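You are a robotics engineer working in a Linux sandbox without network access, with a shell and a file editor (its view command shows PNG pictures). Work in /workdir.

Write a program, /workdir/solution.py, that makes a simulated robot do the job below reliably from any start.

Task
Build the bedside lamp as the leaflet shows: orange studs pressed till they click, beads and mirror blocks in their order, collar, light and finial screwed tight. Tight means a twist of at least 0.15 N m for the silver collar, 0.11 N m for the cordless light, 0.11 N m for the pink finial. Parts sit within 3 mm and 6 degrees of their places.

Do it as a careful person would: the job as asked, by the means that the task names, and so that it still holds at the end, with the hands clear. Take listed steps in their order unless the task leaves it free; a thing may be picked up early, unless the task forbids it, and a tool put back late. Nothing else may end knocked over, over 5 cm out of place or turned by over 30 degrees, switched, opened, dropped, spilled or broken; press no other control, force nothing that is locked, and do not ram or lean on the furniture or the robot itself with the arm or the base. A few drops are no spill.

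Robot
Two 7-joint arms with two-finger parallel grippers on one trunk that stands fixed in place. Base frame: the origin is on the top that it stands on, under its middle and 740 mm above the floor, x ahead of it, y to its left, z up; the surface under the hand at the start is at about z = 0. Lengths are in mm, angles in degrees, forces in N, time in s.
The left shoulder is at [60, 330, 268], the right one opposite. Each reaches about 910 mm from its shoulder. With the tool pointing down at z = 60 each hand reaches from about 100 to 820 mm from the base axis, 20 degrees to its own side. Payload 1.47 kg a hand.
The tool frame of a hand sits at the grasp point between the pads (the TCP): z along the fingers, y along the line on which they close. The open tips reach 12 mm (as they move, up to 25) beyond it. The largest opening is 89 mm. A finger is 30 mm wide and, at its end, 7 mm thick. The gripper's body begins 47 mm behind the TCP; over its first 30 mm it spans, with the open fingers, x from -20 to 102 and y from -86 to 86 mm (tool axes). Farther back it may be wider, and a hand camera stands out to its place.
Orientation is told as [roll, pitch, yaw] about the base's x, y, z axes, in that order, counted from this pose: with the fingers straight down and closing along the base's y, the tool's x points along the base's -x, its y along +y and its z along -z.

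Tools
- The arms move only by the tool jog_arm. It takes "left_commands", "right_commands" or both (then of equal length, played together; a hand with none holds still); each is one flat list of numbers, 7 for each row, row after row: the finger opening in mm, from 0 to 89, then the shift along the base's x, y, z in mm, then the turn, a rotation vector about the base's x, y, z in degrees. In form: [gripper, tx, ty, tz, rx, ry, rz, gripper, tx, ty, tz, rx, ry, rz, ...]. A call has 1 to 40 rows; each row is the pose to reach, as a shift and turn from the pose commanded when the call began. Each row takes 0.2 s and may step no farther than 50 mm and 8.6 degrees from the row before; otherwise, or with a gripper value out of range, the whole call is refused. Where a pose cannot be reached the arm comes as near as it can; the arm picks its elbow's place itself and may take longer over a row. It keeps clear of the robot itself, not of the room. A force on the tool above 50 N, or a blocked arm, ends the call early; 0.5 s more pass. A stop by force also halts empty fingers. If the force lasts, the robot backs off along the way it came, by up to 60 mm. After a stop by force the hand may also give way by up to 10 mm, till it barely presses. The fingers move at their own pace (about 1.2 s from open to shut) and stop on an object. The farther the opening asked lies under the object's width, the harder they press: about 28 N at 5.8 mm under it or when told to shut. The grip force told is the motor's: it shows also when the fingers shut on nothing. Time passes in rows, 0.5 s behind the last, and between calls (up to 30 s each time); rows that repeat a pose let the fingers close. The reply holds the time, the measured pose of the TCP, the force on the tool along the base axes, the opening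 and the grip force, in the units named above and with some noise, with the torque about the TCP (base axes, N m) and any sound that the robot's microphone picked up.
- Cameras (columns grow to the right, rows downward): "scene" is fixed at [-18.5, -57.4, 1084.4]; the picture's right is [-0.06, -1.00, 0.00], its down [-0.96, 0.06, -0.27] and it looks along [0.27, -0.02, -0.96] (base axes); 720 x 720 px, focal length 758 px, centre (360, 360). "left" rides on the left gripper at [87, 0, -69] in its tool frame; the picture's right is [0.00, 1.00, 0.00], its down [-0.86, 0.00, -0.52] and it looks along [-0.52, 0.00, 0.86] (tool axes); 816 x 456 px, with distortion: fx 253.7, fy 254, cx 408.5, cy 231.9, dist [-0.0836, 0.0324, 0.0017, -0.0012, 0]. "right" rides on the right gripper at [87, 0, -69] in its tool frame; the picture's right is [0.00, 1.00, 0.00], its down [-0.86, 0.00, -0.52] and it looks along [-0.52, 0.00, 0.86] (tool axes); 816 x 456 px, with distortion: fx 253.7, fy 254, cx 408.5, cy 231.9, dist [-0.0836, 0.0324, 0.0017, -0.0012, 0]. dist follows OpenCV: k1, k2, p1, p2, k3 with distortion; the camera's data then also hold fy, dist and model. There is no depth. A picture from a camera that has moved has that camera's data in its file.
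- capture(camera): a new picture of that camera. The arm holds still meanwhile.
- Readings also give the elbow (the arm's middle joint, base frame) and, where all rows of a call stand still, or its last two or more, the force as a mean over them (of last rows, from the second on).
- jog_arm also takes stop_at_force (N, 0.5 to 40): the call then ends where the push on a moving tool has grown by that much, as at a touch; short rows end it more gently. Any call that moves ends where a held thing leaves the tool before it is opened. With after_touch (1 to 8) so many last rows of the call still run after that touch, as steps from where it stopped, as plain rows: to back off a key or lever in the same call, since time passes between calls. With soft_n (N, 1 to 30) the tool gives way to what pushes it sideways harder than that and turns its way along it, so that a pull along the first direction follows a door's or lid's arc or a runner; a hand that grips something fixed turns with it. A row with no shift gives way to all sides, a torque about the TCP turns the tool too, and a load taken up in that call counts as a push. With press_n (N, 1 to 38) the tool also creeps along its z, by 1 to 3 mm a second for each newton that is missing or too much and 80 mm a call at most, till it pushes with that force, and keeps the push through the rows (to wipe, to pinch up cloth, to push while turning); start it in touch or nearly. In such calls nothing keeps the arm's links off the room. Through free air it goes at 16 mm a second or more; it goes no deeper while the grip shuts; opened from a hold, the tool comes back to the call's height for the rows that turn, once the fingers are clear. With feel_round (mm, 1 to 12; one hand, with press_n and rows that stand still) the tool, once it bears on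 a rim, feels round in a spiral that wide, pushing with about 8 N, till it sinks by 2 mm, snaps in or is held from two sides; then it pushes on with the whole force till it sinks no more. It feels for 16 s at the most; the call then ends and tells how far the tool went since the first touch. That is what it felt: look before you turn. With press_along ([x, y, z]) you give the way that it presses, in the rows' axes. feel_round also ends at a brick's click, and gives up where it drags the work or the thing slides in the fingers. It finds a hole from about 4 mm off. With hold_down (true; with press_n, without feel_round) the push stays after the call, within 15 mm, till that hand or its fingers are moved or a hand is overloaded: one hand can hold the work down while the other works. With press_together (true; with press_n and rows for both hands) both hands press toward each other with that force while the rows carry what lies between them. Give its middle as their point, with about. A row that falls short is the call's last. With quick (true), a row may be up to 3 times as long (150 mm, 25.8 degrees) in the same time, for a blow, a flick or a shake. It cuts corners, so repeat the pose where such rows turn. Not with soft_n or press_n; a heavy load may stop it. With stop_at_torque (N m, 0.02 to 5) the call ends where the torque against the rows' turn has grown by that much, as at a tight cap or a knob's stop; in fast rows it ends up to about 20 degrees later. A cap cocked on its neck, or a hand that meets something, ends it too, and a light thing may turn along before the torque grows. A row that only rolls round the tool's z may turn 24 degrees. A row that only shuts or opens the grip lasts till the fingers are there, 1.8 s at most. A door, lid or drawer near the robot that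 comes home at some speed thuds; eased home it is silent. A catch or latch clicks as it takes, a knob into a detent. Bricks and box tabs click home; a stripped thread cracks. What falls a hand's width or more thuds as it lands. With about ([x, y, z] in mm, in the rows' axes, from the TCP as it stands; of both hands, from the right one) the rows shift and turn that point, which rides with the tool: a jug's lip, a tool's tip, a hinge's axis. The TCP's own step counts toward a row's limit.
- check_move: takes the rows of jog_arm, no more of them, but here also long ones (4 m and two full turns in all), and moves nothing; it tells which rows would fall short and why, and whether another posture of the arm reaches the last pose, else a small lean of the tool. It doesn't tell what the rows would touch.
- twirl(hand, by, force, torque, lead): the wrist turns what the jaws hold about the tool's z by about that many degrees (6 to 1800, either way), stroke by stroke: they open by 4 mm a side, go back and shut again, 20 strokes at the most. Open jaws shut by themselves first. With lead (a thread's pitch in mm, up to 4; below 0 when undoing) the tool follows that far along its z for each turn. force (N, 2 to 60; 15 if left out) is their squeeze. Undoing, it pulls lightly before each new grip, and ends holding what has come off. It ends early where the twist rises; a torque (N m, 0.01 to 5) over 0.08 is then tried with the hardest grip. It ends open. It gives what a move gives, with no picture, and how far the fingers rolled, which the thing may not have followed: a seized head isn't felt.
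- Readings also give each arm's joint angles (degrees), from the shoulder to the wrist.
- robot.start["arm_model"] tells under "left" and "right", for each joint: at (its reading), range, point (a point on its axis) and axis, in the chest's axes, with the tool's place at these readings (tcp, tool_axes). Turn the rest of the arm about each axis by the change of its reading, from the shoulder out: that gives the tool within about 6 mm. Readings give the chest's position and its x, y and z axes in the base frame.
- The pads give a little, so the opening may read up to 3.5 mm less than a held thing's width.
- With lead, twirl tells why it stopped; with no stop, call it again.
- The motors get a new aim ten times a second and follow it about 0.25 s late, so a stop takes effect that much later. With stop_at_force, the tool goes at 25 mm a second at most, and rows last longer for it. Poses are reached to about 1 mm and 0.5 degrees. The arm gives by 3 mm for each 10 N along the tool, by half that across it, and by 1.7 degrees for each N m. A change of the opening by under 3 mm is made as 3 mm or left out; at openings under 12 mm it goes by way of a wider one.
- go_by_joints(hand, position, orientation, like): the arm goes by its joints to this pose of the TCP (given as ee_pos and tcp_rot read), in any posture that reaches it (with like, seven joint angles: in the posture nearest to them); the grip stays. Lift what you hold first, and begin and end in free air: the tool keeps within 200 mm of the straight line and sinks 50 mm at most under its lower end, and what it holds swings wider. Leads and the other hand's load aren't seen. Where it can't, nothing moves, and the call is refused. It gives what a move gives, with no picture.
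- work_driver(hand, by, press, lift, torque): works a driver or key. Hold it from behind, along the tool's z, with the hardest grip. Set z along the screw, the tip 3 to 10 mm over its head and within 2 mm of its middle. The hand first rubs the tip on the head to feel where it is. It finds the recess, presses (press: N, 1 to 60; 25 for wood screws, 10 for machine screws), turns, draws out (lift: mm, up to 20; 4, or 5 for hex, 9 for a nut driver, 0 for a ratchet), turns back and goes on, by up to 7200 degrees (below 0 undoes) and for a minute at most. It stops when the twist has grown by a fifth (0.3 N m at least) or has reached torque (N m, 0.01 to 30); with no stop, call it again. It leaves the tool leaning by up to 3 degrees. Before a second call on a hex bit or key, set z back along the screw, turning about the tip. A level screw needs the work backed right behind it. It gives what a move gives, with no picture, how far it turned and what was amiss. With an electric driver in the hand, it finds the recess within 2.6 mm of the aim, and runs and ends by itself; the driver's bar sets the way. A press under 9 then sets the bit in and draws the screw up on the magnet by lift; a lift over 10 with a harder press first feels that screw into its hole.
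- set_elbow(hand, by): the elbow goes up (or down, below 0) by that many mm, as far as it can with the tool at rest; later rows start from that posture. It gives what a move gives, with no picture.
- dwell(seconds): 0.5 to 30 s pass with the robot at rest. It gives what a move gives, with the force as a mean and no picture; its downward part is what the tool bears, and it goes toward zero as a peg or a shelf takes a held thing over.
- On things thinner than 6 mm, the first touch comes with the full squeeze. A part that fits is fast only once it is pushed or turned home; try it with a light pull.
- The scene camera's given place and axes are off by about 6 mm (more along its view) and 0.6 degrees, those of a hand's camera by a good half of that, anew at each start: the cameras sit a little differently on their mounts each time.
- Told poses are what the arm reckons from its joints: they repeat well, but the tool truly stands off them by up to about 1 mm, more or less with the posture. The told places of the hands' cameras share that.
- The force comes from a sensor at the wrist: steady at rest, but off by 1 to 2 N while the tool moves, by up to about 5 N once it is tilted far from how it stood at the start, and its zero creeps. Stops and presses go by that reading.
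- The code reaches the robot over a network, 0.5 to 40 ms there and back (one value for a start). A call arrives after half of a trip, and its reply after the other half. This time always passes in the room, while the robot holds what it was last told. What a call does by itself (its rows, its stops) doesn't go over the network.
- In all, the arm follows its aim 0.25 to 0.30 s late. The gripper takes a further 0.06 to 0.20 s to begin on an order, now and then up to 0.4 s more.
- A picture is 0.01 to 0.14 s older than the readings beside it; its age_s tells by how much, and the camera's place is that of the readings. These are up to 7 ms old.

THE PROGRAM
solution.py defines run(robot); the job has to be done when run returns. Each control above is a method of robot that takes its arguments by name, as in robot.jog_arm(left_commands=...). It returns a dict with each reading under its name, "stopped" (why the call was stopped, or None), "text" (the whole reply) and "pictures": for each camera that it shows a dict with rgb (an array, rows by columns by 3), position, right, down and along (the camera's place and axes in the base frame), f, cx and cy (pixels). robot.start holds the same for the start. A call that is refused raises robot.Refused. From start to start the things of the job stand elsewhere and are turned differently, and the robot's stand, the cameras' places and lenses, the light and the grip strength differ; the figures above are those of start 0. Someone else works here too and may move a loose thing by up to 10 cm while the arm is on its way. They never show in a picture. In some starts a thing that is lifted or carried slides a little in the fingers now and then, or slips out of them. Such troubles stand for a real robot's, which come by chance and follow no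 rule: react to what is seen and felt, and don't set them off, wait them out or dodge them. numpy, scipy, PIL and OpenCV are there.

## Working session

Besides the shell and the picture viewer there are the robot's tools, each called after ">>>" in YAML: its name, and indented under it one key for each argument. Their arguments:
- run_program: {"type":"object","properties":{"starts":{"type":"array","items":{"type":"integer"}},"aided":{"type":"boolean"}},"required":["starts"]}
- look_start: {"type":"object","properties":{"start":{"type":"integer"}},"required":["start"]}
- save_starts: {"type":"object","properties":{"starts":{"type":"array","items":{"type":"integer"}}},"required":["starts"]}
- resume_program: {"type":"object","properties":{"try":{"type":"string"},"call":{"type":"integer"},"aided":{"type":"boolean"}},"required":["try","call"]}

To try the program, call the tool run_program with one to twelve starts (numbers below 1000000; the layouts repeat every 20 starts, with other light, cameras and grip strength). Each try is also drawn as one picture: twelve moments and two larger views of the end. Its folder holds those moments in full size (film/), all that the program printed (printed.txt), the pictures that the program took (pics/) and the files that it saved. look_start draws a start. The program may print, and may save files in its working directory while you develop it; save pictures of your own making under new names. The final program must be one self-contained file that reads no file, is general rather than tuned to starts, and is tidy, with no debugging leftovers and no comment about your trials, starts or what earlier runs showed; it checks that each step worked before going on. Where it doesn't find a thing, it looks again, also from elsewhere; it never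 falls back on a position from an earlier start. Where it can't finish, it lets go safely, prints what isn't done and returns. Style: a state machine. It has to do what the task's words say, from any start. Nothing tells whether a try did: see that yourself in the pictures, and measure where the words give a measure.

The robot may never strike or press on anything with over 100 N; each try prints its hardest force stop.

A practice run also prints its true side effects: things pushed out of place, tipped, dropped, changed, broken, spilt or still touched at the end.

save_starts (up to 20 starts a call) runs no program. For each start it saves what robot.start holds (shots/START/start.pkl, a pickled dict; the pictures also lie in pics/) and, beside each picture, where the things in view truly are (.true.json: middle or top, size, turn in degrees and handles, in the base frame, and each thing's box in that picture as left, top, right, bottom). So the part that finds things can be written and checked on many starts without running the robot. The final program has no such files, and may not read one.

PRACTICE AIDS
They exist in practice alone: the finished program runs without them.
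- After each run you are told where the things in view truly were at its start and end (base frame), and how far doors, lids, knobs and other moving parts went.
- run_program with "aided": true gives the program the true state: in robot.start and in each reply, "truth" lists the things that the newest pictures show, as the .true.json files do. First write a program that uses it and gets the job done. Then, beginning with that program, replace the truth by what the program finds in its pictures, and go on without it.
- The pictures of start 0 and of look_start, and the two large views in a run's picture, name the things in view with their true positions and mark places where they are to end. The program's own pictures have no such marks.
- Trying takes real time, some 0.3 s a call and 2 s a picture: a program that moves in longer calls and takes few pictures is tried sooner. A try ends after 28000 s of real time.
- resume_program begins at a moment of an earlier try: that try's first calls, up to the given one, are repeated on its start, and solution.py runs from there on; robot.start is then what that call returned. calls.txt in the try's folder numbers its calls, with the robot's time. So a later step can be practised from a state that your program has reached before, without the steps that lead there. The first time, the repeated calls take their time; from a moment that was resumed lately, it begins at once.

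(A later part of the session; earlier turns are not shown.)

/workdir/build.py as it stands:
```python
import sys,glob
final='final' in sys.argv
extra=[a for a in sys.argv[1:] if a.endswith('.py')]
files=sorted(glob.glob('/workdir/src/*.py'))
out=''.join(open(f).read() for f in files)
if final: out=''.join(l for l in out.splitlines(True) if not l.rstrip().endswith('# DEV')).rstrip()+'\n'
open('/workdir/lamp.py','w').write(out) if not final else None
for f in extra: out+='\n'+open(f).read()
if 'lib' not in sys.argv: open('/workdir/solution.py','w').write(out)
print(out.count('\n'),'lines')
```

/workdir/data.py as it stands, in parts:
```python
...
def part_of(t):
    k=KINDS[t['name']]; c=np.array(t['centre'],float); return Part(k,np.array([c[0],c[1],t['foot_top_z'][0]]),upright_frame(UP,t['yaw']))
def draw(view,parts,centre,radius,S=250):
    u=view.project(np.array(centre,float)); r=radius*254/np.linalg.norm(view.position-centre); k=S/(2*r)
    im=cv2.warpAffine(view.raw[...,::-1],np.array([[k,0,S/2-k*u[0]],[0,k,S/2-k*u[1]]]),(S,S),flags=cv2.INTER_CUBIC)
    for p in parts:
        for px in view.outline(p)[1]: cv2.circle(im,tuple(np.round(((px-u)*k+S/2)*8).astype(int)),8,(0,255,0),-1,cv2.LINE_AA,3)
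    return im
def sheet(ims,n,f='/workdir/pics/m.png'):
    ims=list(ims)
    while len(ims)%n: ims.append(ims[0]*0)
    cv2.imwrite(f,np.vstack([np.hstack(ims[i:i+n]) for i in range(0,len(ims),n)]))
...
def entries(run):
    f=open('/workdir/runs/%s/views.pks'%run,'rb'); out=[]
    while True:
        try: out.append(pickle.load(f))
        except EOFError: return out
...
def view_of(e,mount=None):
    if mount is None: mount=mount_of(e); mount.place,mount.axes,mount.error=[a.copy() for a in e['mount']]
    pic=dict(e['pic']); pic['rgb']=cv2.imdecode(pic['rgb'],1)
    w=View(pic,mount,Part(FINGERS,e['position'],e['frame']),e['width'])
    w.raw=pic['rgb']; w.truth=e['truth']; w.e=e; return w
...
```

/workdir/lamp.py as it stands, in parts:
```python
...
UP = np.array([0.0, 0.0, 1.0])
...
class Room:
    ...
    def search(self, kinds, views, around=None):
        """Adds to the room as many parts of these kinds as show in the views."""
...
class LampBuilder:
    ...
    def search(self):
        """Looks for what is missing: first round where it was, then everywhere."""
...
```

```bash
cd /workdir; cat src/h_builder.py
```

```text
# ----------------------------------------------------------------------------- the job

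OVERVIEW = ((290, 400, 340, 180, 16), (290, 130, 340, 180, 16), (230, 130, 340, 180, -10), (330, 400, 340, 180, -15),
            (350, 60, 240, 180, 0), (350, 60, 330, 90, 0), (350, 60, 330, 270, 0), (350, 60, 240, 20, 0),
            (350, 0, 400, 180, 0))
MOST_SETBACKS, MOST_STATES = 14, 160     # in one step of the leaflet
STUD_PUSH, FEELING_PUSH = 34, 8


class LampBuilder:
    """The state machine: each state does one thing, checks it and returns the next state."""

    def __init__(self, robot):
        self.room = Room()
        self.arms = left, right = [Arm(robot, side, self.room) for side in ("left", "right")]
        left.other, right.other = right, left
        self.room.columns = left.chain.column + right.chain.column
        self.chance = np.random.default_rng(0)
        self.arm = left
        self.part = None         # the part that is being worked on
        self.begin_step()

    def begin_step(self):
        self.setbacks = self.states = 0
        self.room.unchecked = False
        self.fast = False        # the step's part has clicked, is tight or has been turned square

    @property
    def step(self):
        return self.room.step

    def run(self):
        state = self.survey
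        while state:
            note('STATE', state.__name__, len(self.room.built), 'sb', self.setbacks, 't', round(time.time() - T0), round(self.arm.reply['time']))  # DEV
            self.states += 1
            try:
                state = state()
            except Setback as setback:
                self.report(setback)
                state = self.recover
            except Exception: note('CRASH', traceback.format_exc()); print('CRASH'); self.setbacks += 3; state = self.recover  # DEV
            if state and (self.setbacks > MOST_SETBACKS or self.states > MOST_STATES):
                state = self.give_up()

    def report(self, setback):
        print(f"Step {len(self.room.built) + 1}: {setback}.")
        note('SETBACK', setback)  # DEV
        self.setbacks += 1

    def enter(self, approaches):
        """Takes an arm to the start of the best approach that the robot confirms; setbacks vary the choice."""
        costs = [approach.cost + 0.6 * (approach.arm is not self.arm) + self.chance.uniform(0, min(self.setbacks, 4))
                 for approach in approaches]
        failures = dict.fromkeys(self.arms, 0)
        for i in np.argsort(costs):
            approach, arm = approaches[i], approaches[i].arm
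            if failures[arm] < 5:
                self.arm = arm.other
                arm.other.park()
                self.arm = arm
                if arm.reaches(approach):
                    return approach
                failures[arm] += 1
        raise Setback("no arm can get there")

    # Finding things

    def free_arms(self):
        return [arm for arm in self.arms if not arm.load]

    def look_from(self, approaches):
        approach = self.enter(approaches)
        self.arm.opening = FULL_OPEN
        self.arm.move(approach.position, approach.frame)
        if self.arm.width < FULL_OPEN - 1.5:
            self.arm.set_opening(FULL_OPEN)
        return self.arm.look()

    def look_at(self, point, distance, earlier, subject=None):
        """A picture of a point, from another side than the earlier ones."""
        arms, solids = self.free_arms(), self.room.solids(subject)
        nearest = max(arms, key=lambda arm: arm.sign * point[1] + 60 * (arm is self.arm))
        return self.look_from(viewpoints([nearest], point, distance, earlier, solids, subject)
                              or viewpoints(arms, point, distance + 70, earlier, solids, subject))

    def overview(self):
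        """Pictures of the whole mat and what lies round it."""
        views, aside = [], 25 * heading(100 * self.setbacks) * (self.setbacks > 0)
        turns = np.array([0, -20, 20, -40, 40, -60, 60])
        for arm, (x, y, z, yaw, lean) in product(self.free_arms(), OVERVIEW):
            position = np.array([x, arm.sign * y, max(z, self.room.top() + 60)]) + aside
            frames = np.array([hand_frame(arm.sign * yaw + turned, lean) for turned in turns])
            approaches = arm.approaches(np.tile(position, (len(turns), 1)), frames, FULL_OPEN, np.abs(turns) / 4,
                                        self.room.solids())
            if approaches:
                views.append(self.look_from(approaches))
        return views

    def missing(self):
        kinds = [step.kind for step in LEAFLET[len(self.room.built):]] + [BASE] * (self.room.base is None)
        for part in self.room.loose + [arm.load for arm in self.arms if arm.load]:
            kinds.remove(part.kind)
        return kinds

    def find_missing(self, views, around=None):
        for large in (True, False):
            self.room.search([kind for kind in self.missing() if (kind.radius > 30) == large], views, around)

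    def lose(self, part):
        """Forgets a part that is no longer where it was seen."""
        self.room.loose = [other for other in self.room.loose if other is not part]
        self.room.last_seen = part.centre
        raise Setback(f"the {part.kind.name} is not where it was")

    def survey(self):
        """Finds the mat, the base and every part, and calibrates the cameras on them and on the fingers."""
        room, mounts = self.room, [arm.mount for arm in self.arms]
        room.base, room.loose = None, []
        views = self.overview()
        fingers = [(view.fingers, [view], FIXED) for view in views]
        adjust(fingers, (24, 16, 10, 6, 3), mounts)
        room.measure_mat(views)
        marks = [resting(kind, spot, room.floor(spot)) for kind in (STUD, PINK_BEAD, BLUE_BEAD)
                 for spot in room.spots(kind, views)[:4]]
        adjust(fingers + [(mark, room.best_views(mark.centre, views, most=30), SLIDING) for mark in marks],
               (12, 10, 8, 6, 4, 3), mounts)
        room.measure_mat(views)
        self.find_missing(views)
        adjust(fingers + [(part, room.best_views(part.centre, views, most=30), SLIDING)
                          for part in room.parts() if part.tilt < 1], (3, 2, 2, 2), mounts)
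        note('mounts', *[m.error.round(1) for m in mounts], 'mat', room.mat.centre - room.mat.half, room.mat.centre + room.mat.half, 'missing', [k.name for k in self.missing()])  # DEV
        for part in room.parts(): audit('survey', part, views)  # DEV
        if room.base is None or len(self.missing()) > 4:
            room.base = None
            raise Setback("the kit does not show")
        return self.choose

    def search(self):
        """Looks for what is missing: first round where it was, then everywhere."""
        room = self.room
        around, room.last_seen = room.last_seen, None
        lacking = self.missing().count(self.step.kind)
        known = list(room.loose)  # DEV
        if around is None:
            views = self.overview()
        else:
            views = []
            for _ in range(3):
                views.append(self.look_at(around * [1, 1, 0] + UP * MAT_TOP, 230, views))
            room.forget_moved(views, around)
        self.find_missing(views, around)
        for part in room.loose: part in known or audit('found', part, views)  # DEV
        if around is None and room.base is None:
            raise Setback("the lamp's base is nowhere to be seen")
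        if self.missing().count(self.step.kind) < lacking:
            room.unchecked = False
        elif around is None and self.lacks_part():
            room.unchecked = True
        return self.choose

    def lacks_part(self):
        return all(part.kind is not self.step.kind for part in self.room.loose + [arm.load for arm in self.arms if arm.load])

    def choose(self):
        """Decides what to do next for the leaflet's step."""
        room = self.room
        if len(room.built) == len(LEAFLET):
            return self.finish
        if room.base and room.unchecked:
            return self.check
        if room.last_seen is not None or room.base is None or self.lacks_part():
            return self.search
        for arm in self.arms:
            if arm.load:
                self.arm = arm
                return self.carry if self.is_ready(arm.load) and self.setbacks % 3 < 2 else self.set_down
        parts = [part for part in room.loose if part.kind is self.step.kind]
        if self.step.kind is SHADE:
            parts = [part for part in room.loose if part.kind is FINIAL and apart(part.foot, room.base.foot) < 140] or parts
        if self.part not in parts or self.setbacks % 4 == 3:
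            self.part = min(parts, key=lambda part: (part is self.part, apart(part.centre, self.arm.position)))
        return self.examine

    def examine(self):
        """Looks at the part from close by, from side after side, till it is sure how it lies."""
        part, views = self.part, []
        point = part.at(part.kind.grip) if part.kind is SHADE else part.centre
        for distance in (130, 100, 100, 100):
            views.append(self.look_at(point, distance, views, part))
            if len(views) > 1:
                best, *others = self.room.locate(part.kind, part.centre, views, 12.0)
                audit('examine', best, views, [(round(p.tilt), round(p.evidence)) for p in [best] + others[:4]])  # DEV
                if best.score < LEAST_SCORE:
                    self.lose(part)
                if all(other.evidence < 0.7 * best.evidence for other in others if angle_between(other.axis, best.axis) > 20):
                    break
        part.foot, part.frame, part.score = best.foot, best.frame, best.score
        return self.pick

    # Handling loose parts

    def is_ready(self, load):
        return load.kind is self.step.kind and can_fit(load)

    def take(self, part, approaches):
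        """Closes the fingers on a part, after a last look from right before it."""
        approach, kind = self.enter(approaches), part.kind
        arm = approach.arm
        note('   grip', part.seen_from(approach.position, approach.frame).at(kind.grip).round(1), (part.axis @ approach.frame).round(2), 'opening', approach.opening, 'cost', round(approach.cost, 1))  # DEV
        arm.opening = approach.opening
        arm.move(approach.position + approach.way_out * 45, approach.frame)
        view, before = arm.look(), part.foot
        adjust([(slide(part, [view], 4.0), [view], SLIDING[:2])], (3, 2, 2))
        rate(part, [view])
        audit('hover', part, [view], (part.foot - before).round(1))  # DEV
        if part.score < LEAST_SCORE * 0.8:
            self.lose(part)
        self.room.last_seen = part.centre
        arm.move(approach.position + part.foot - before, approach.frame, stop_at_force=10)
        arm.set_opening(0)
        if abs(arm.width - kind.width) > 4.5:
            arm.set_opening(approach.opening)
            raise Setback(f"the fingers did not close on the {kind.name}")
        arm.load, self.room.last_seen = part.seen_from(arm.position, arm.frame), None
        arm.load.foot[1] -= arm.load.at(kind.grip)[1]

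    def sight_load(self, view):
        """The load as the picture shows it, shifted across the fingers."""
        arm = self.arm
        part = arm.held
        adjust([(part, [view], np.c_[arm.frame.T[:2] * 2, np.zeros((2, 3))])], (6, 4, 3, 2, 2))
        rate(part, [view])
        in_hand(arm, view, part)  # DEV
        return part.seen_from(arm.position, arm.frame)

    def pick(self):
        """Takes the part up; if it is hemmed in, its nearest neighbour comes first."""
        part = self.part
        approaches = grips(self.arms, part)
        if not approaches:
            near = [other for other in self.room.loose if other is not part and apart(other.centre, part.centre) < 150]
            if not near:
                self.lose(part)
            self.part = min(near, key=lambda other: apart(other.centre, part.centre) - other.kind.radius)
            return self.examine
        self.take(part, approaches)
        self.room.loose.remove(part)
        self.fast, arm = False, self.arm
        if self.is_ready(arm.load):
            arm.load = self.sight_load(arm.look())
        arm.rise()
        return self.carry if self.is_ready(arm.load) else self.set_down

    def set_down(self):
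        """Puts the load on a free spot of the mat, to be looked at and taken anew."""
        arm = self.arm
        approach = self.enter(set_downs(arm))
        arm.move(approach.position + UP * 25, approach.frame)
        self.sight_load(arm.look())  # DEV
        arm.jog(approach.position - UP * 1.5, approach.frame, pace=3.0, stop_at_force=4)
        if not arm.is_at(approach.position, approach.frame, 18.0):
            raise Setback("the way down to the mat is blocked")
        self.part = landed(arm.release())
        note('   set down', self.part.centre.round(), 'tilt', round(self.part.tilt))  # DEV
        self.room.loose.append(self.part)
        arm.rise()
        return self.choose

    # Fitting a part to the lamp

    def sight_lamp(self, view):
        """Brings the lamp's place up to date, by its base or, under the shade, by its top part."""
        room = self.room
        mark = room.on_base(room.built[-1] if self.step.kind in (SHADE, FINIAL) else Part(BASE, np.zeros(3), np.eye(3)))
        before = mark.foot
        adjust([(slide(mark, [view], 6.0), [view], SLIDING)], (3, 2, 2))
        rate(mark, [view])
        audit('lamp', mark, [view], (mark.foot - before).round(1))  # DEV
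        if mark.score < 0.6 * LEAST_SCORE:
            return False
        room.base.foot = room.base.foot + mark.foot - before
        if mark.kind is BASE:
            room.base.frame = mark.frame
        return True

    def over_place(self, height):
        """Where the TCP is when the load's foot stands this high over its place."""
        return self.room.place.at(height) - self.arm.frame @ self.arm.load.foot

    def height_left(self):
        return (self.arm.position - self.over_place(0))[2]

    def carry(self):
        """Brings the load right over its pin or post, watching both."""
        arm, step = self.arm, self.step
        approach = self.enter(fittings(arm))
        last = step.lead_in + 8
        for height in (last + 22, last) if self.height_left() > last + 40 else (last,):
            view = arm.look()
            seen = self.sight_load(view)
            if np.linalg.norm(seen.foot - arm.load.foot) > 2.5 or seen.score < 0.55 * arm.load.score:
                self.report(f"the {step.kind.name} has slid in the fingers")
                return self.set_down
            if step.kind is not SHADE:
                view.cover(arm.held.points())
            if not self.sight_lamp(view):
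                arm.rise()
                self.room.base = None
                raise Setback("the lamp is not where it was")
            arm.move(self.over_place(height), approach.frame, stop_at_force=8)
        return self.press_stud if step.kind is STUD else self.start_thread if step.kind.twist else self.slide_on

    def press_stud(self):
        """Feels the stud onto its pin and presses till it clicks."""
        arm = self.arm
        arm.clicks = 0
        arm.jog(self.over_place(1), pace=1.2, stop_at_force=5)
        note('    left %.1f' % self.height_left())  # DEV
        if not arm.clicks and self.height_left() > 4.5:
            arm.stand(5, press_n=STUD_PUSH, feel_round=3)
            note('    left %.1f' % self.height_left())  # DEV
        if not arm.clicks and self.height_left() > 4.5:
            raise Setback("the stud did not find its pin")
        for push in (14, 20, 26): arm.clicks or arm.stand(6, press_n=push)  # DEV
        if not arm.clicks:
            arm.stand(10, press_n=STUD_PUSH if self.setbacks < 2 else 38)
            note('    left %.1f' % self.height_left())  # DEV
        self.fast = arm.clicks > 0 or arm.is_held_back()
        return self.let_go

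    def slide_on(self):
        """Feels the load onto the post, and lowers it as far as the hand can follow."""
        arm, step = self.arm, self.step
        for _ in range(3):
            arm.stand(5, press_n=FEELING_PUSH, feel_round=4)
            note('    left %.1f' % self.height_left())  # DEV
            if self.height_left() < 4 or arm.position[2] < MAT_TOP + POST_TOP - POST_IN_HAND + 8:
                break
            if self.height_left() > step.lead_in - 8:
                raise Setback(f"the {step.kind.name} did not slide on")
        return self.let_go

    def start_thread(self):
        """Sets the load on its thread; a light pull tells whether that has caught."""
        arm, step = self.arm, self.step
        for feel in (False, True):
            if feel:
                arm.stand(5, press_n=FEELING_PUSH, feel_round=3)
            else:
                arm.jog(self.over_place(0), pace=1.2, stop_at_force=5)
            left = self.height_left()
            note('    left %.1f' % left)  # DEV
            if arm.is_held_back():
                return self.screw
            if left < step.lead_in - 3:
                arm.jog(self.over_place(0), pace=1.2, stop_at_force=5)
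                return self.screw
        raise Setback(f"the {step.kind.name} did not find its thread")

    def screw(self):
        """Turns the part till the twist has risen to what holds it tight."""
        arm, kind = self.arm, self.step.kind
        lowest, axis = self.over_place(0)[2], self.room.place.foot
        self.room.unchecked = True
        if apart(arm.position, axis) > 1.5:
            arm.release()
            arm.move(np.r_[axis[:2], arm.position[2]], stop_at_force=8)
        arm.load, arm.opening = None, kind.width + SPREAD
        for _ in range(6):
            arm.call("twirl", hand=arm.side, by=720, force=25, torque=kind.twist, lead=kind.pitch * (arm.position[2] > lowest))
            note('    rolled', arm.reply.get('fingers rolled'), arm.reply.get('strokes'))  # DEV
            self.fast = "torque asked" in (arm.stopped or "")
            if self.fast:
                break
        arm.set_opening(kind.width + SPREAD)
        return self.check

    def let_go(self):
        self.room.unchecked = True
        self.arm.release()
        return self.check

    def askew(self, part):
        """By how much a fitted part is turned out of square with the base."""
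        return wrap(part.yaw - self.room.base.yaw, np.gcd(part.kind.period, 90)) if part.kind.period else 0.0

    def check(self):
        """Looks, from up to three sides, whether the step's part sits in its place."""
        room, step, arm = self.room, self.step, self.arm
        place, views = room.place, []
        if apart(arm.position, place.foot) < 30:
            arm.rise(50 if step.kind is STUD else np.inf)
            views.append(arm.look())
            self.sight_lamp(views[0])
        for count in (1 + bool(step.kind.period or step.kind.twist), 3):
            while len(views) < count:
                views.append(self.look_at(place.at(step.kind.height * 0.8), 90, views, place))
            self.part = part = room.locate_fitted(views)
            high = part.foot[2] - place.foot[2]
            audit('check', part, views, 'high %.1f askew %.1f' % (high, self.askew(part)))  # DEV
            if part.score > LEAST_SCORE and abs(high) < (3 if self.fast or not step.kind.twist else 8):
                break
        if part.score < LEAST_SCORE or abs(high) > 8:
            self.report(f"the {step.kind.name} does not show in its place")
            room.last_seen = place.foot if self.setbacks % 2 else None
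            return self.search
        if not self.fast and (step.kind is STUD or step.kind.twist) or abs(self.askew(part)) > (4.5 if self.fast else 2.5):
            return self.take_hold
        room.built.append(Part(step.kind, step.place, room.base.frame.T @ part.frame))
        self.begin_step()
        return self.choose

    def take_hold(self):
        """Grips the part where it sits on the lamp, to press, screw or turn it home."""
        part, kind = self.part, self.part.kind
        self.setbacks += 1
        self.take(part, [approach for approach in grips(self.arms, part)
                         if kind.square or can_fit(part.seen_from(approach.position, approach.frame))])
        return self.press_stud if kind is STUD else self.screw if kind.twist else self.turn_square

    def turn_square(self):
        arm, part = self.arm, self.part
        spin = turn(-UP * self.askew(part))
        arm.move(part.foot + spin @ (arm.position - part.foot), spin @ arm.frame, stop_at_force=15)
        self.fast = True
        return self.let_go

    # Setbacks and the end

    def sits_on_lamp(self):
        """Whether the load is on its pin, post or thread, where the hand must not pull at it."""
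        arm, step = self.arm, self.step
        return (self.room.base and arm.load.kind is step.kind and apart(arm.position, self.over_place(0)) < 6
                and self.height_left() < step.lead_in + 4 and (self.height_left() < step.lead_in - 6 or arm.is_held_back()))

    def recover(self):
        """Gets the hand free and up, and starts over on the step."""
        arm = self.arm
        if arm.load and self.sits_on_lamp():
            return self.let_go
        arm.stand()
        arm.rise()
        return self.choose if self.room.base or self.room.built or arm.load else self.survey

    def finish(self):
        for self.arm in self.arms:
            self.arm.park()
        print("The lamp is built.")

    def give_up(self):
        """Lets go of what is held, takes the hands away and tells what is left to do."""
        for self.arm in self.arms:
            with suppress(Setback):
                if self.arm.load and self.sits_on_lamp():
                    self.let_go()
                elif self.arm.load:
                    self.set_down()
            with suppress(Setback):
                self.arm.park()
        left = [step.kind.name for step in LEAFLET[len(self.room.built):]]
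        print("Not done:", ", ".join(left or ["taking the hands clear"]) + ".")


def run(robot):
    LampBuilder(robot).run()
    dump()  # DEV
```

```bash
cd /workdir; cat tr.sh; cat data.py; grep -h "check #" runs/016_start*/trace.txt | cut -c1-200 | awk '{print}' | head -5; for s in 38; do grep -n "check #\|SETBACK" runs/016_start$s/trace.txt | cut -c1-190 | head -30; done
```

```text
#!/bin/bash
# tr.sh run from_regex to_regex
grep -v "^      \.\|^    survey\|^    search\|STATE choose\|STATE recover" runs/$1/trace.txt | sed -E 's/^ +[^ ]*.*(joints allow[^|]*\|)//; s/\| chest position.*//; s/ true tilt/ T/; s/setbacks/sb/; s/mirror |orange |silver |cordless |lamp base //' | cut -c1-${2:-170}
import pickle,cv2,numpy as np,glob
import lamp; from lamp import *
KINDS={'lamp base':BASE,'orange gem stud':STUD,'black bead':BLACK_BEAD,'pink bead':PINK_BEAD,'blue bead':BLUE_BEAD,'mirror block':BLOCK,'silver collar':COLLAR,'cordless light':LIGHT,'lamp shade':SHADE,'pink finial':FINIAL}
RUNS={int(f.split('start')[1].split('/')[0]):f for f in sorted(glob.glob('/workdir/runs/01[34]*/views.pkl'))}
def load(s,tags=('survey','calib','close'),cal=False):
    mounts={'left':Mount(),'right':Mount()}; out=[]
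    if cal:
        for k,e in pickle.load(open('/workdir/dev/mounts.pkl','rb'))[s].items(): mounts[k].error=e.copy()
    for v in pickle.load(open(RUNS.get(s,s),'rb')):
        if not v['tag'].startswith(tags): continue
        pic=dict(v['pic']); pic['rgb']=cv2.imdecode(pic['rgb'],1)
        w=View(pic,mounts[v['side']],Part(FINGERS,v['position'],v['frame']),v['width'])
        w.tag=v['tag']; w.truth=v['truth']; w.side=v['side']; w.raw=pic['rgb']; w.hand=(v['position'],v['frame']); out.append(w)
    return out,mounts
def truths(views):
    T=[]
    for v in views:
        for t in v.truth:
            if t['name'] in KINDS and not any(u['name']==t['name'] and (np.linalg.norm(np.subtract(u['centre'],t['centre']))<15 or t['name']=='cordless light') for u in T): T.append(t)
    return T
def part_of(t):
    k=KINDS[t['name']]; c=np.array(t['centre'],float); return Part(k,np.array([c[0],c[1],t['foot_top_z'][0]]),upright_frame(UP,t['yaw']))
def draw(view,parts,centre,radius,S=250):
    u=view.project(np.array(centre,float)); r=radius*254/np.linalg.norm(view.position-centre); k=S/(2*r)
    im=cv2.warpAffine(view.raw[...,::-1],np.array([[k,0,S/2-k*u[0]],[0,k,S/2-k*u[1]]]),(S,S),flags=cv2.INTER_CUBIC)
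    for p in parts:
        for px in view.outline(p)[1]: cv2.circle(im,tuple(np.round(((px-u)*k+S/2)*8).astype(int)),8,(0,255,0),-1,cv2.LINE_AA,3)
    return im
def sheet(ims,n,f='/workdir/pics/m.png'):
    ims=list(ims)
    while len(ims)%n: ims.append(ims[0]*0)
    cv2.imwrite(f,np.vstack([np.hstack(ims[i:i+n]) for i in range(0,len(ims),n)]))
def agreement(p,vs): return rate(p,vs).score
BYNAME={k.name:k for k in KINDS.values()}
def entries(run):
    f=open('/workdir/runs/%s/views.pks'%run,'rb'); out=[]
    while True:
        try: out.append(pickle.load(f))
        except EOFError: return out
def mount_of(e): return Mount(e['pic'],e['position'],e['frame'])
def view_of(e,mount=None):
    if mount is None: mount=mount_of(e); mount.place,mount.axes,mount.error=[a.copy() for a in e['mount']]
    pic=dict(e['pic']); pic['rgb']=cv2.imdecode(pic['rgb'],1)
    w=View(pic,mount,Part(FINGERS,e['position'],e['frame']),e['width'])
    w.raw=pic['rgb']; w.truth=e['truth']; w.e=e; return w
def posed(t): return Part(BYNAME[t[0]],t[1].copy(),t[2].copy())
    check #24 orange stud [393.7  -2.7  35.4] tilt 0 yaw 45 score 0.75 high 3.4 askew 0.0 err [ 1.7 -0.7  3.4] true tilt 0 yaw -127.0 [32.0, 50.0]
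    check #26 orange stud [393.7  -2.7  34.7] tilt 0 yaw 45 score 0.50 high 2.7 askew 0.0 err [ 1.7 -0.7  2.7] true tilt 0 yaw -127.0 [32.0, 50.0]
    check #33 orange stud [342.  -53.9  35. ] tilt 0 yaw 45 score 0.42 high 3.0 askew 0.0 err [ 1.  -0.9  3. ] true tilt 0 yaw -2.0 [32.0, 50.0]
    check #35 orange stud [342.  -53.9  34.7] tilt 0 yaw 45 score 0.39 high 2.7 askew 0.0 err [ 1.  -0.9  2.7] true tilt 0 yaw -2.0 [32.0, 50.0]
    check #43 orange stud [ 391.  -104.8   30.1] tilt 0 yaw 44 score 0.48 high -1.9 askew 0.0 err [-1.  -0.8 -1.9] true tilt 0 yaw 2.0 [32.0, 50.0]
95:    check #24 orange stud [384.6 -51.   33.4] tilt 0 yaw 8 score 0.56 high 1.4 askew 0.0 err [ 0.6 -0.   1.4] true tilt 0 yaw 34.0 [32.0, 50.0]
137:    check #31 orange stud [313.4 -62.1  33.7] tilt 0 yaw 8 score 0.64 high 1.7 askew 0.0 err [ 0.4 -0.1  1.7] true tilt 0 yaw -3.0 [32.0, 50.0]
193:    check #40 orange stud [ 325.2 -134.5   33.2] tilt 0 yaw 9 score 0.56 high 1.2 askew 0.0 err [ 0.2 -0.5  0.2] true tilt 0 yaw 171.0 [33.0, 51.0]
218:    check #42 orange stud [ 329.2 -134.    32.5] tilt 0 yaw 9 score 0.40 high 0.5 askew 0.0 err [ 4.2  0.  -0.5] true tilt 0 yaw 172.0 [33.0, 51.0]
242:SETBACK the left hand cannot rise
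249:    check #44 orange stud [ 327.8 -135.3   37.7] tilt 0 yaw 9 score 0.41 high 5.7 askew 0.0 err [ 1.8 -0.3  4.7] true tilt 0 yaw 177.0 [33.0, 51.0]
257:    check #46 orange stud [ 327.8 -135.3   34.7] tilt 0 yaw 9 score 0.33 high 2.7 askew 0.0 err [ 1.8 -0.3  1.7] true tilt 0 yaw 177.0 [33.0, 51.0]
282:    check #48 orange stud [ 327.9 -134.9   34.3] tilt 0 yaw 9 score 0.51 high 2.3 askew 0.0 err [1.9 0.1 1.3] true tilt 0 yaw -173.0 [33.0, 51.0]
307:    check #50 orange stud [ 328.1 -135.6   35.2] tilt 0 yaw 10 score 0.34 high 3.2 askew 0.0 err [ 2.1 -0.6  3.2] true tilt 0 yaw 173.0 [32.0, 50.0]
314:    check #52 orange stud [ 328.1 -135.6   33.3] tilt 0 yaw 11 score 0.32 high 1.3 askew 0.0 err [ 2.1 -0.6  1.3] true tilt 0 yaw 173.0 [32.0, 50.0]
339:    check #54 orange stud [ 328.  -135.5   35.1] tilt 0 yaw 11 score 0.36 high 3.1 askew 0.0 err [ 2.  -0.5  2.1] true tilt 0 yaw 172.0 [33.0, 51.0]
346:    check #56 orange stud [ 328.  -135.5   35.8] tilt 0 yaw 11 score 0.42 high 3.8 askew 0.0 err [ 2.  -0.5  2.8] true tilt 0 yaw 172.0 [33.0, 51.0]
371:    check #58 orange stud [ 326.7 -134.4   33.3] tilt 0 yaw 9 score 0.47 high 1.3 askew 0.0 err [0.7 0.6 0.3] true tilt 0 yaw 151.0 [33.0, 51.0]
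396:    check #60 orange stud [ 326.7 -134.3   33.5] tilt 0 yaw 9 score 0.54 high 1.5 askew 0.0 err [0.7 0.7 0.5] true tilt 0 yaw 143.0 [33.0, 51.0]
416:    check #62 orange stud [ 326.6 -134.3   33.7] tilt 0 yaw 9 score 0.38 high 1.7 askew 0.0 err [0.6 0.7 1.7] true tilt 0 yaw 158.0 [32.0, 50.0]
477:SETBACK the stud did not find its pin
509:    check #75 orange stud [ 398.1 -123.1   36.5] tilt 0 yaw 9 score 0.00 high 4.5 askew 0.0 err [24.1 29.9 27.5] true tilt 90 yaw -170.0 [7.0, 30.0]
518:    check #77 orange stud [ 398.1 -123.1   36.5] tilt 0 yaw 9 score 0.00 high 4.5 askew 0.0 err [24.1 29.9 27.5] true tilt 90 yaw -170.0 [7.0, 30.0]
519:SETBACK the orange stud does not show in its place
639:    check #109 orange stud [ 398.9 -123.4   34.4] tilt 0 yaw 9 score 0.41 high 2.4 askew 0.0 err [ 0.9 -0.4  2.4] true tilt 0 yaw -44.0 [32.0, 50.0]
672:    check #115 black bead [357.6 -93.4  32.1] tilt 0 yaw 9 score 0.72 high 0.1 askew 0.0 err [ 0.6 -0.4 -0.4] true tilt 0 yaw -57.0 [32.0, 45.0]
710:    check #122 mirror block [356.8 -92.8  46.3] tilt 0 yaw 97 score 0.50 high 1.3 askew -2.4 err [0.8 1.2 1.3] true tilt 0 yaw 98.0 [45.0, 73.0]
744:    check #128 pink bead [ 361.1 -101.5   77.8] tilt 0 yaw 10 score 0.07 high 4.8 askew 0.0 err [ 4.1 -7.5  4.3] true tilt 0 yaw 149.0 [73.0, 86.0]
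752:    check #130 pink bead [ 361.1 -101.5   72. ] tilt 0 yaw 9 score 0.06 high -1.0 askew 0.0 err [ 4.1 -7.5 -1.5] true tilt 0 yaw 149.0 [73.0, 86.0]
753:SETBACK the pink bead does not show in its place
767:    check #134 pink bead [ 361.1 -101.5   71.3] tilt 0 yaw 10 score 0.11 high -1.7 askew 0.0 err [ 4.1 -7.5 -2.2] true tilt 0 yaw 149.0 [73.0, 86.0]
775:    check #136 pink bead [ 361.1 -101.5   76.7] tilt 0 yaw 10 score 0.16 high 3.7 askew 0.0 err [ 4.1 -7.5  3.2] true tilt 0 yaw 149.0 [73.0, 86.0]
776:SETBACK the pink bead does not show in its place
822:    check #155 pink bead [ 361.1 -101.5   71.7] tilt 0 yaw 9 score 0.11 high -1.3 askew 0.0 err [ 4.1 -7.5 -1.8] true tilt 0 yaw 149.0 [73.0, 86.0]
829:    check #157 pink bead [ 361.1 -101.5   76.8] tilt 0 yaw 10 score 0.14 high 3.8 askew 0.0 err [ 4.1 -7.5  3.3] true tilt 0 yaw 149.0 [73.0, 86.0]
```

```bash
cd /workdir; sed -n 672,750p runs/016_start38/trace.txt | cut -c1-220
```

```text
    check #115 black bead [357.6 -93.4  32.1] tilt 0 yaw 9 score 0.72 high 0.1 askew 0.0 err [ 0.6 -0.4 -0.4] true tilt 0 yaw -57.0 [32.0, 45.0]
STATE choose 5 sb 0 t 3213 928
STATE examine 5 sb 0 t 3213 928
      . l go_by  [461.8 296.3 342. ] [ -1   0 163] F [ 0  1 -1] w 45.6 [  3 -15   2 114   0  81 -12]   
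      . l go_by  [249.3 520.  400.1] [   0    0 -160] F [ 0  0 -1] w 45.6 [-46 -38   0 122   0  96 -26]   
      . r go_by  [484.4 -63.5 231.9] [   0    0 -140] F [0 0 0] w 88.7 [ 32   6   0 109   0  65  -8]   
      . r jog_a  [484.8 -63.  153.8] [   0    0 -140] F [0 0 0] w 88.7    
      . r jog_a  [485.1 -63.1 232.3] [   0    0 -140] F [0 0 0] w 88.7    
      . r go_by  [ 523.8 -130.3  235.9] [  0 -20 120] F [0 0 0] w 88.7 [ 17  10  -2 104  20  72  68]   
      . r jog_a  [501.1 -93.1 117.7] [  0 -20 120] F [0 0 0] w 88.7    
    examine #117 mirror block [484.4 -63.1  10. ] tilt 0 yaw 10 score 0.60 [(0, 219), (0, 218), (0, 218), (90, 106), (90, 106)] err [0.4 0.9 0. ] true tilt 0 yaw 100.0 [10.0, 38.0]
STATE pick 5 sb 0 t 3237 940
      . r jog_a  [ 523.2 -130.5  236.9] [  0 -20 120] F [0 0 0] w 88.7    
      . r go_by  [484.3 -63.  231.9] [   0    0 -170] F [0 1 0] w 88.7 [ 32   6   0 109   0  65  22]   
   grip [0.  0.  7.3] [ 0.  0. -1.] opening 41.9 cost 2.0
      . r jog_a  [484.5 -63.7  82.1] [   0    0 -170] F [0 1 0] w 41.9    
    hover #118 mirror block [483.3 -63.7  10. ] tilt 0 yaw 10 score 0.58 [-1.  -0.6  0. ] err [-0.7  0.3  0. ] true tilt 0 yaw 100.0 [10.0, 38.0]
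      . r jog_a {'stop_at_force': 10} [483.2 -63.5  37.4] [   0    0 -170] F [0 0 0] w 41.9    
      . r jog_a  [483.5 -62.8  37.4] [   0    0 -170] F [0 0 0] w 27.9    
    in hand #119 mirror block score 0.58 -> 0.50 seen [-0.4  0.2] true [1.6 1.4 0. ] tilt (0, 0)
      . r jog_a  [482.9 -63.  234.2] [   0    0 -170] F [0 0 0] w 27.9    
STATE carry 5 sb 0 t 3266 952
      . r go_by  [358.3 -93.6 233.9] [   0    0 -170] F [0 0 0] w 27.9 [ 37 -17   2 134   0  63  28]   
    in hand #120 mirror block score 0.50 -> 0.56 seen [0.3 0. ] true [ 1.3  0.3 -0.5] tilt (0, 0)
    lamp #120 lamp base [357.3 -92.9  10. ] tilt 0 yaw 9 score 0.47 [-0.3  0.6  0. ] err [0.3 1.1 0.5] true tilt 0 yaw 10.0 [10.0, 177.0]
      . r jog_a {'stop_at_force': 8} [357.8 -92.6 212.3] [   0    0 -170] F [0 0 0] w 27.9    
STATE slide_on 5 sb 0 t 3277 956
      . r jog_a {'press_n': 8, 'feel_round': 4} [355.9 -91.9 191.9] [   0    0 -170] F [0 0 1] w 27.9  row 5 (right hand): it sank and bears again, or is held from two sides; the commanded pose is now the measured one  [
    left 119.5
      . r jog_a {'press_n': 8, 'feel_round': 4} [355.3 -92.8 131.1] [  -1    1 -170] F [-1  0  1] w 27.9  row 5 (right hand): it sank and bears again, or is held from two sides; the commanded pose is now the measured one
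    left 58.7
STATE let_go 5 sb 0 t 3331 969
      . r jog_a  [355.3 -92.8 131.1] [  -1    1 -170] F [0 0 0] w 41.9    
STATE check 5 sb 0 t 3335 970
      . r jog_a  [355.6 -92.5 232.4] [  -1    1 -170] F [0 0 0] w 41.9    
    lamp #121 lamp base [356.8 -92.8  10. ] tilt 0 yaw 9 score 0.44 [-0.4  0.1  0. ] err [-0.2  1.2  0.5] true tilt 0 yaw 10.0 [10.0, 177.0]
      . r go_by  [ 491.3 -141.4  236.4] [  0 -40 160] F [0 0 0] w 41.9 [ 12  28   0  81  21 106  32]   
      . r jog_a  [ 410.3 -112.9  136.4] [  0 -40 160] F [0 0 1] w 88.7    
    check #122 mirror block [356.8 -92.8  46.3] tilt 0 yaw 97 score 0.50 high 1.3 askew -2.4 err [0.8 1.2 1.3] true tilt 0 yaw 98.0 [45.0, 73.0]
STATE choose 6 sb 0 t 3349 975
STATE examine 6 sb 0 t 3349 975
      . r jog_a  [ 490.1 -141.9  236.8] [  0 -40 160] F [0 1 0] w 88.7    
      . r go_by  [ 249.6 -520.1  400. ] [  0   0 160] F [0 0 0] w 88.7 [-46 -38   0 122   0  96 -26]   
      . l go_by  [298.6  40.8 232.2] [  0   0 120] F [ 0  0 -1] w 45.6 [ 49 -18   2 135   1  63 -10]   
      . l jog_a  [298.6  41.5 146.5] [  0   0 120] F [ 0  1 -1] w 88.7    
      . l jog_a  [298.5  41.6 231.6] [  0   0 120] F [ 0  1 -1] w 88.7    
      . l go_by  [360.1  92.4 236.7] [   0  -20 -140] F [ 0  1 -1] w 88.7 [ 30 -12  -2 128  19  72  60]   
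      . l jog_a  [324.2  63.5 110.6] [   0  -20 -140] F [ 0  0 -1] w 88.7    
    examine #124 pink bead [299.2  40.6  10. ] tilt 0 yaw 0 score 0.71 [(0, 176), (90, -21), (90, -21), (90, -25)] err [ 1.2 -0.4 -0.5] true tilt 0 yaw 153.0 [10.0, 23.0]
STATE pick 6 sb 0 t 3377 988
      . l jog_a  [359.6  93.1 236.1] [   0  -20 -140] F [ 0  1 -1] w 88.7    
      . l go_by  [299.1  40.8 232.7] [  0   0 135] F [ 0  1 -1] w 88.7 [ 48 -18   2 135   1  63   5]   
   grip [ 0.   0.  20.1] [ 0.  0. -1.] opening 45.5 cost 1.1
      . l jog_a  [299.4  40.   81. ] [  0   0 135] F [ 0  1 -1] w 45.6    
    hover #125 pink bead [298.6  40.8  10. ] tilt 0 yaw 0 score 0.65 [-0.6  0.2  0. ] err [ 0.6 -0.2 -0.5] true tilt 0 yaw 153.0 [10.0, 23.0]
      . l jog_a {'stop_at_force': 10} [298.3  41.   36.6] [  0   0 135] F [ 0  1 -1] w 45.6    
      . l jog_a  [298.3  41.   36.7] [  0   0 135] F [0 1 0] w 31.3    
    in hand #126 pink bead score 0.65 -> 0.59 seen [ 0.3 -0. ] true [-0.5  0.2 -0.5] tilt (0, 0)
      . l jog_a  [298.2  41.4 234.1] [  0   0 135] F [ 0  1 -1] w 31.3    
STATE carry 6 sb 0 t 3411 1001
      . l go_by  [356.8 -92.5 234.2] [  0   0 125] F [ 0  1 -1] w 31.3 [ 50   9   5 105  -1  66   0]   
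    in hand #127 pink bead score 0.59 -> 0.73 seen [-0.3 -0.1] true [-0.1  0.2 -0. ] tilt (0, 0)
    lamp #127 lamp base [359.  -95.7  10. ] tilt 0 yaw 9 score 0.42 [ 2.2 -2.9  0. ] err [ 2.  -1.7  0.5] true tilt 0 yaw 10.0 [10.0, 177.0]
      . l jog_a {'stop_at_force': 8} [358.1 -95.1 211.6] [  0   0 125] F [ 0  1 -1] w 31.3    
STATE slide_on 6 sb 0 t 3424 1005
      . l jog_a {'press_n': 8, 'feel_round': 4} [356.9 -93.5 131.7] [  1   0 125] F [ 0  0 -1] w 30.4    [' [-2.4, 2.7, -71.8]']
    left 32.0
STATE let_go 6 sb 0 t 3470 1016
      . l jog_a  [356.9 -93.5 131.6] [  1   0 125] F [ 0  1 -1] w 45.6    
STATE check 6 sb 0 t 3474 1018
      . l jog_a  [356.2 -93.5 232.4] [  1   0 125] F [ 0  1 -1] w 45.6    
    lamp #128 lamp base [ 361.1 -101.5   10. ] tilt 0 yaw 9 score 0.42 [ 2.1 -5.8  0. ] err [ 4.1 -7.5  0.5] true tilt 0 yaw 10.0 [10.0, 177.0]
    check #128 pink bead [ 361.1 -101.5   77.8] tilt 0 yaw 10 score 0.07 high 4.8 askew 0.0 err [ 4.1 -7.5  4.3] true tilt 0 yaw 149.0 [73.0, 86.0]
      . l go_by  [461.8 293.3 340.9] [ -1   0 163] F [ 0  1 -1] w 45.6 [  3 -15   3 114   0  81 -12]   
      . l go_by  [250.7 519.2 399.8] [   0    0 -160] F [ 0  1 -1] w 45.6 [-46 -38   0 122   0  96 -25]   
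      . r go_by  [401.4 -61.  235.6] [   0  -20 -140] F [0 0 1] w 88.7 [ 37  10   2 102  -1  88  -1]   
      . r jog_a  [382.6 -74.3 168.4] [   0  -20 -140] F [0 0 0] w 88.7    
      . r jog_a  [401.9 -59.2 236.3] [   0  -20 -140] F [0 0 1] w 88.7    
      . r go_by  [358.7 -95.3 232.1] [  0   0 -60] F [0 0 0] w 88.7 [ 37 -17   1 134   0  64 -82]   
```

```bash
cd /workdir; grep -h "^    lamp #" runs/016_start*/trace.txt | python3 -c "
import sys,re,numpy as np
E=[]
for l in sys.stdin:
    m=re.search(r'score ([\d.]+) \[(.*?)\] err \[(.*?)\].*yaw (-?[\d.]+) \[',l)
    if not m: continue
    y=re.search(r'tilt \d+ yaw (-?\d+)',l)
    E.append([float(m[1])]+list(map(float,m[2].split()))+list(map(float,m[3].split())))
E=np.array(E); print(len(E))
e=np.hypot(E[:,4],E[:,5]); print(np.percentile(e,[50,75,90,95,99,100])); print(np.percentile(E[:,0],[0,5,25,50,75]))
print((e>3).sum(), np.round(E[e>3][:40],1))
"
```

```text
281
[0.86023253 1.5132746  2.73130006 3.44818793 7.49305416 8.54751426]
[0.25 0.33 0.39 0.45 0.49]
26 [[ 0.4  2.3 -3.5  0.   1.7 -2.9  0.5]
 [ 0.4 -0.1 -0.  -0.   1.6 -2.9  0.5]
 [ 0.4  0.7  0.3  0.   2.2 -2.6  0.5]
 [ 0.4  2.3 -2.1  0.   2.1 -2.4  0.5]
 [ 0.3  3.5 -2.2 -0.   3.7 -2.6  0.5]
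 [ 0.4  2.   2.1  0.   2.6  2.6  0.5]
 [ 0.4  2.1  1.4  0.   2.7  1.9  0.5]
 [ 0.4  0.4 -2.4  0.   3.1 -0.5  0.5]
 [ 0.4  2.1 -2.5  0.   2.4 -2.2  0.5]
 [ 0.3  3.8 -6.1 -0.   4.4 -7.   0.5]
 [ 0.4 -5.3 -3.4  0.  -5.5 -2.8  0.5]
 [ 0.5  1.8 -1.9  0.   2.1 -2.5  0.5]
 [ 0.6  3.5 -0.6  0.   3.7  0.3  0.5]
 [ 0.6 -0.2  0.4  0.   3.6  0.8  0.5]
 [ 0.4  1.8 -1.8  0.   2.5 -1.8  0.5]
 [ 0.4  0.2 -4.6  0.   0.5 -3.7  0.5]
 [ 0.4  3.4 -0.1  0.   3.4  0.9  0.5]
 [ 0.4 -8.7 -2.2  0.  -8.1 -2.1  0.5]
 [ 0.3  2.5 -2.7  0.   3.1 -1.5  0.5]
 [ 0.3  3.5 -0.3  0.   3.7 -0.7  0.5]
 [ 0.2  0.6 -0.3  0.   3.3 -1.   0.5]
 [ 0.6  4.   0.5  0.   3.9  0.4  0.5]
 [ 0.4 -3.6 -6.2  0.  -1.2 -7.2  0.5]
 [ 0.4  4.   6.2  0.   2.9 -1.   0.5]
 [ 0.4 -1.9 -5.7 -0.   1.  -6.7  0.5]
 [ 0.4  2.1 -5.8  0.   4.1 -7.5  0.5]]
```

```bash
cd /workdir; export OMP_NUM_THREADS=1 OPENBLAS_NUM_THREADS=1; python3 build.py lib; cat > /tmp/a.py <<'E'
import sys; sys.path.insert(0,'/workdir')
from data import *
E=entries('016_start38')
ims=[]
for i in (120,121,127,128):
    v=view_of(E[i]); t=[t for t in v.truth if t['name']=='lamp base'][0]
    p=part_of(t); p.foot[2]=10
    print(i,t)
    ims.append(draw(v,[p],p.foot+UP*60,130,S=500))
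sheet(ims,2)
E
python3 /tmp/a.py
```

```text
1688 lines
120 {'name': 'lamp base', 'centre': [357.0, -94.0, 93.0], 'size': [100.0, 100.0, 167.0], 'yaw': 10.0, 'tilt': 0, 'foot_top_z': [10.0, 177.0]}
121 {'name': 'lamp base', 'centre': [357.0, -94.0, 93.0], 'size': [100.0, 100.0, 167.0], 'yaw': 10.0, 'tilt': 0, 'foot_top_z': [10.0, 177.0]}
127 {'name': 'lamp base', 'centre': [357.0, -94.0, 93.0], 'size': [100.0, 100.0, 167.0], 'yaw': 10.0, 'tilt': 0, 'foot_top_z': [10.0, 177.0]}
128 {'name': 'lamp base', 'centre': [357.0, -94.0, 93.0], 'size': [100.0, 100.0, 167.0], 'yaw': 10.0, 'tilt': 0, 'foot_top_z': [10.0, 177.0]}
```

View /workdir/pics/m.png

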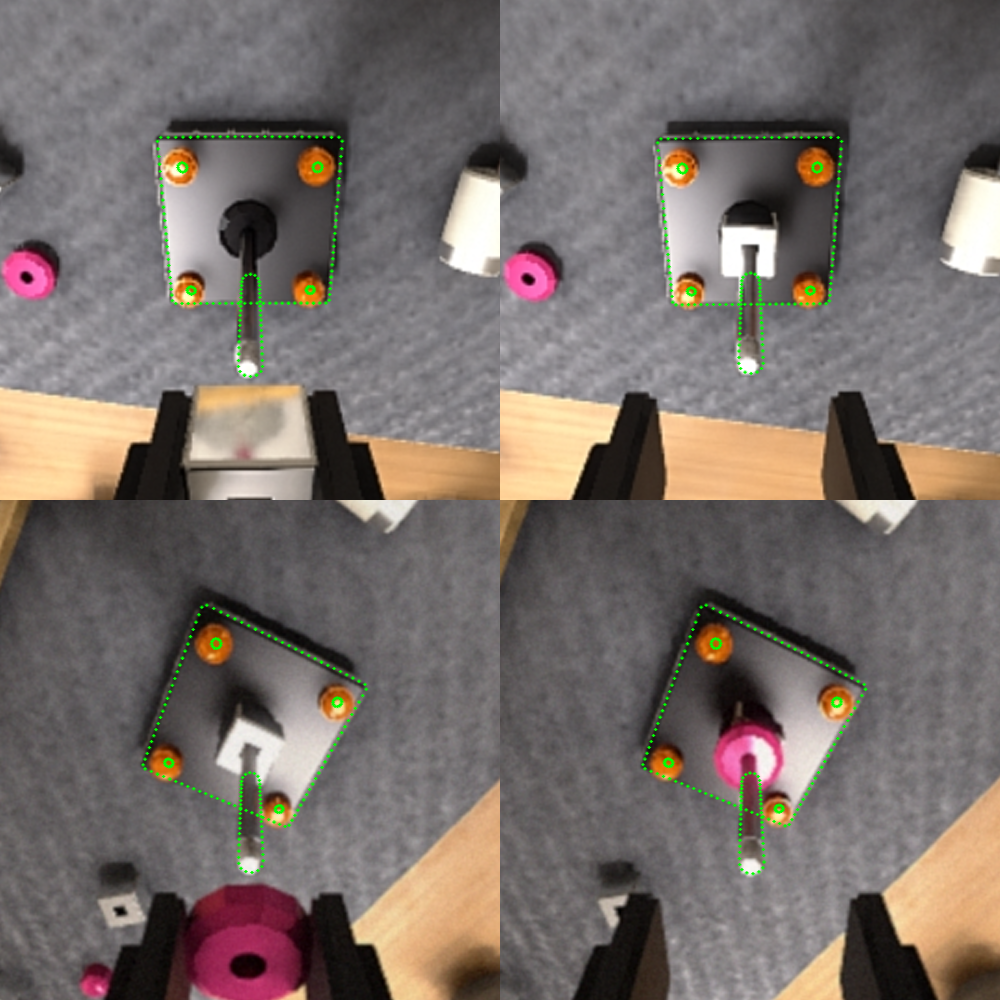

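```bash
cd /workdir; grep -h "refused" runs/016_start*/trace.txt | sed -E 's/\[.*//' | cut -c1-260 | sort | uniq -c | sort -rn | head; cat dev/ref0.py; cat dev/plan0.py
```

```text
    695    travel failed go_by_joints was refused
    695     refused go_by_joints it found no way there; nothing moved 
     36    way in refused 
import sys; sys.path.insert(0,'/workdir'); sys.path.insert(0,'/workdir/dev')
from plan0 import *
import re
b=setup(0); arms={'l':b.arms[0],'r':b.arms[1]}
rows=[]
for f in sorted(glob.glob('/workdir/runs/016*/trace.txt')):
    J={'l':None,'r':None}; last='l'
    for l in open(f):
        m=re.match(r"\s+\. (.) go_by .* w [\d.]+ \[(.*?)\]",l)
        if m:
            q=np.array(m[2].split(),float); s=m[1]
            if J[s] is not None and J['lr'[s=='l']] is not None: rows.append((1,s,J[s],q))
            J[s]=q; last=s
        m=re.match(r"\s+refused go_by_joints .*moved \[(.*?)\] \[(.*?)\]",l)
        if m:
            a=np.array(m[1].split(),float); q=np.array(m[2].split(','),float)
            s=min('lr',key=lambda s:np.abs(J[s]-a).max()-0.1*(s==last))
            rows.append((0,s,a,q))
U={}
for r in rows: U.setdefault((r[0],r[1],*np.round(r[3]/3)),r)
rows=list(U.values()); pickle.dump(rows,open('/workdir/dev/refusals.pkl','wb'))
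np.set_printoptions(precision=0,suppress=True,linewidth=200)
def feats(s,q):
    arm=arms[s]; p,fr=arm.chain.pose(q); o=arm.other; 
    body=placed(np.vstack([BODY,finger_points(50.)]),p,fr)[None]; L=arm.chain.links(q[None])
    other=o.solids(o.home)
    return p,[min(clearance(S,body,enough=400.)[0],clearance(S,L,Chain.LINK_RADII,enough=400.)[0]) for S in (other,STAND)]
for ok in (0,1):
    R=[(r,)+feats(r[1],r[3]) for r in rows if r[0]==ok]; R.sort(key=lambda x:x[2][0]*(1 if ok else -1))
    print('ok' if ok else 'refused',len(R))
    for r,p,g in R[:22]: print('  ',r[1],r[3],p,np.array(g))
import sys; sys.path.insert(0,'/workdir')
from data import *
import json,time
import os; FLIP=int(os.environ.get('FLIP',0))
class Fake:
    def __init__(s,st): s.start=st
def setup(s):
    st=pickle.load(open(f'/workdir/shots/{s}/start.pkl','rb')); b=LampBuilder(Fake(st)); room=b.room
    things=json.load(open(f'/workdir/shots/{s}/pics/000_scene.true.json'))['things']
    for t in things:
        if t['name'] not in KINDS: continue
        k=KINDS[t['name']]; c=np.array(t['centre'],float)
        if k is BASE: room.base=Part(k,np.array([c[0],c[1],10.]),upright_frame(UP,t['yaw'])); continue
        ang=t['yaw']+FLIP if not 5<t['tilt']<60 else 180
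        p=resting(k,c,t['foot_top_z'][0],t['tilt'] if t['tilt']>3 else 0,ang); room.loose.append(p)
    lo,hi=pickle.load(open('/workdir/dev/mats.pkl','rb'))[s]
    if lo[0]==120: lo,hi={5:((191,-388),(511,478)),6:((142,-500),(462,366)),13:((142,-388),(462,478))}.get(s,((191,-520),(511,440)))
    room.mat=Solid.box((*lo,-10),(*hi,10))
    return b
if __name__=='__main__':
  for s in map(int,sys.argv[1:]):
    b=setup(s); room=b.room; out=[]; t0=time.time()
    for step in LEAFLET:
        part=[p for p in room.loose if p.kind is step.kind][0]; line=''
        for n in range(4):
            v=viewpoints([b.arms[int(part.foot[1]<0)]],part.centre if part.kind is not SHADE else part.at(79),100,[],room.solids(part),part)
            if not v: line+=' NOVIEW'
            g=sorted(grips(b.arms,part),key=lambda a:a.cost)
            if not g: line+=' NOGRIP %s T%d'%(part.foot.round(),part.tilt); room.loose.remove(part); arm=None; break
            a=g[0]; arm=a.arm; arm.load=part.seen_from(a.position,a.frame); room.loose.remove(part)
            lean=np.degrees(np.arcsin(a.frame[2,0]))
            if a.cost>7 and (a.cost>15 or part.tilt>5): line+=' [%s T%d %s lean%d x%.0f op%d c%.0f n%d]'%(part.foot[:2].round().astype(int),part.tilt,arm.side[0],lean,arm.load.at(part.kind.grip)[0],a.opening-part.kind.width,a.cost,len(g))
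            if can_fit(arm.load): break
            d=sorted(set_downs(arm),key=lambda a:a.cost)
            if not d: line+=' NODOWN'; arm.load=arm=None; break
            q=arm.load.moved(d[0].position,d[0].frame); arm.load=None
            if line: line+=' down(lean%d tilt%d fall%.0f c%.0f)'%(np.degrees(np.arcsin(d[0].frame[2,0])),q.tilt,q.bottom-10,d[0].cost)
            part=landed(q); room.loose.append(part)
        if arm and arm.load:
            f=fittings(arm); arm.load=None
            if not f or f[0].cost>5: line+=' FIT n%d c%.0f'%(len(f),f[0].cost if f else 0)
        room.built.append(Part(step.kind,step.place,np.eye(3))) if step.kind is not SHADE or apart(room.loose[0].foot,room.base.foot)>140 else None
        if line: out.append('   '+step.kind.name.split()[-1]+line)
    print(s,room.base.foot,round(time.time()-t0)); print('\n'.join(out),flush=True)
```

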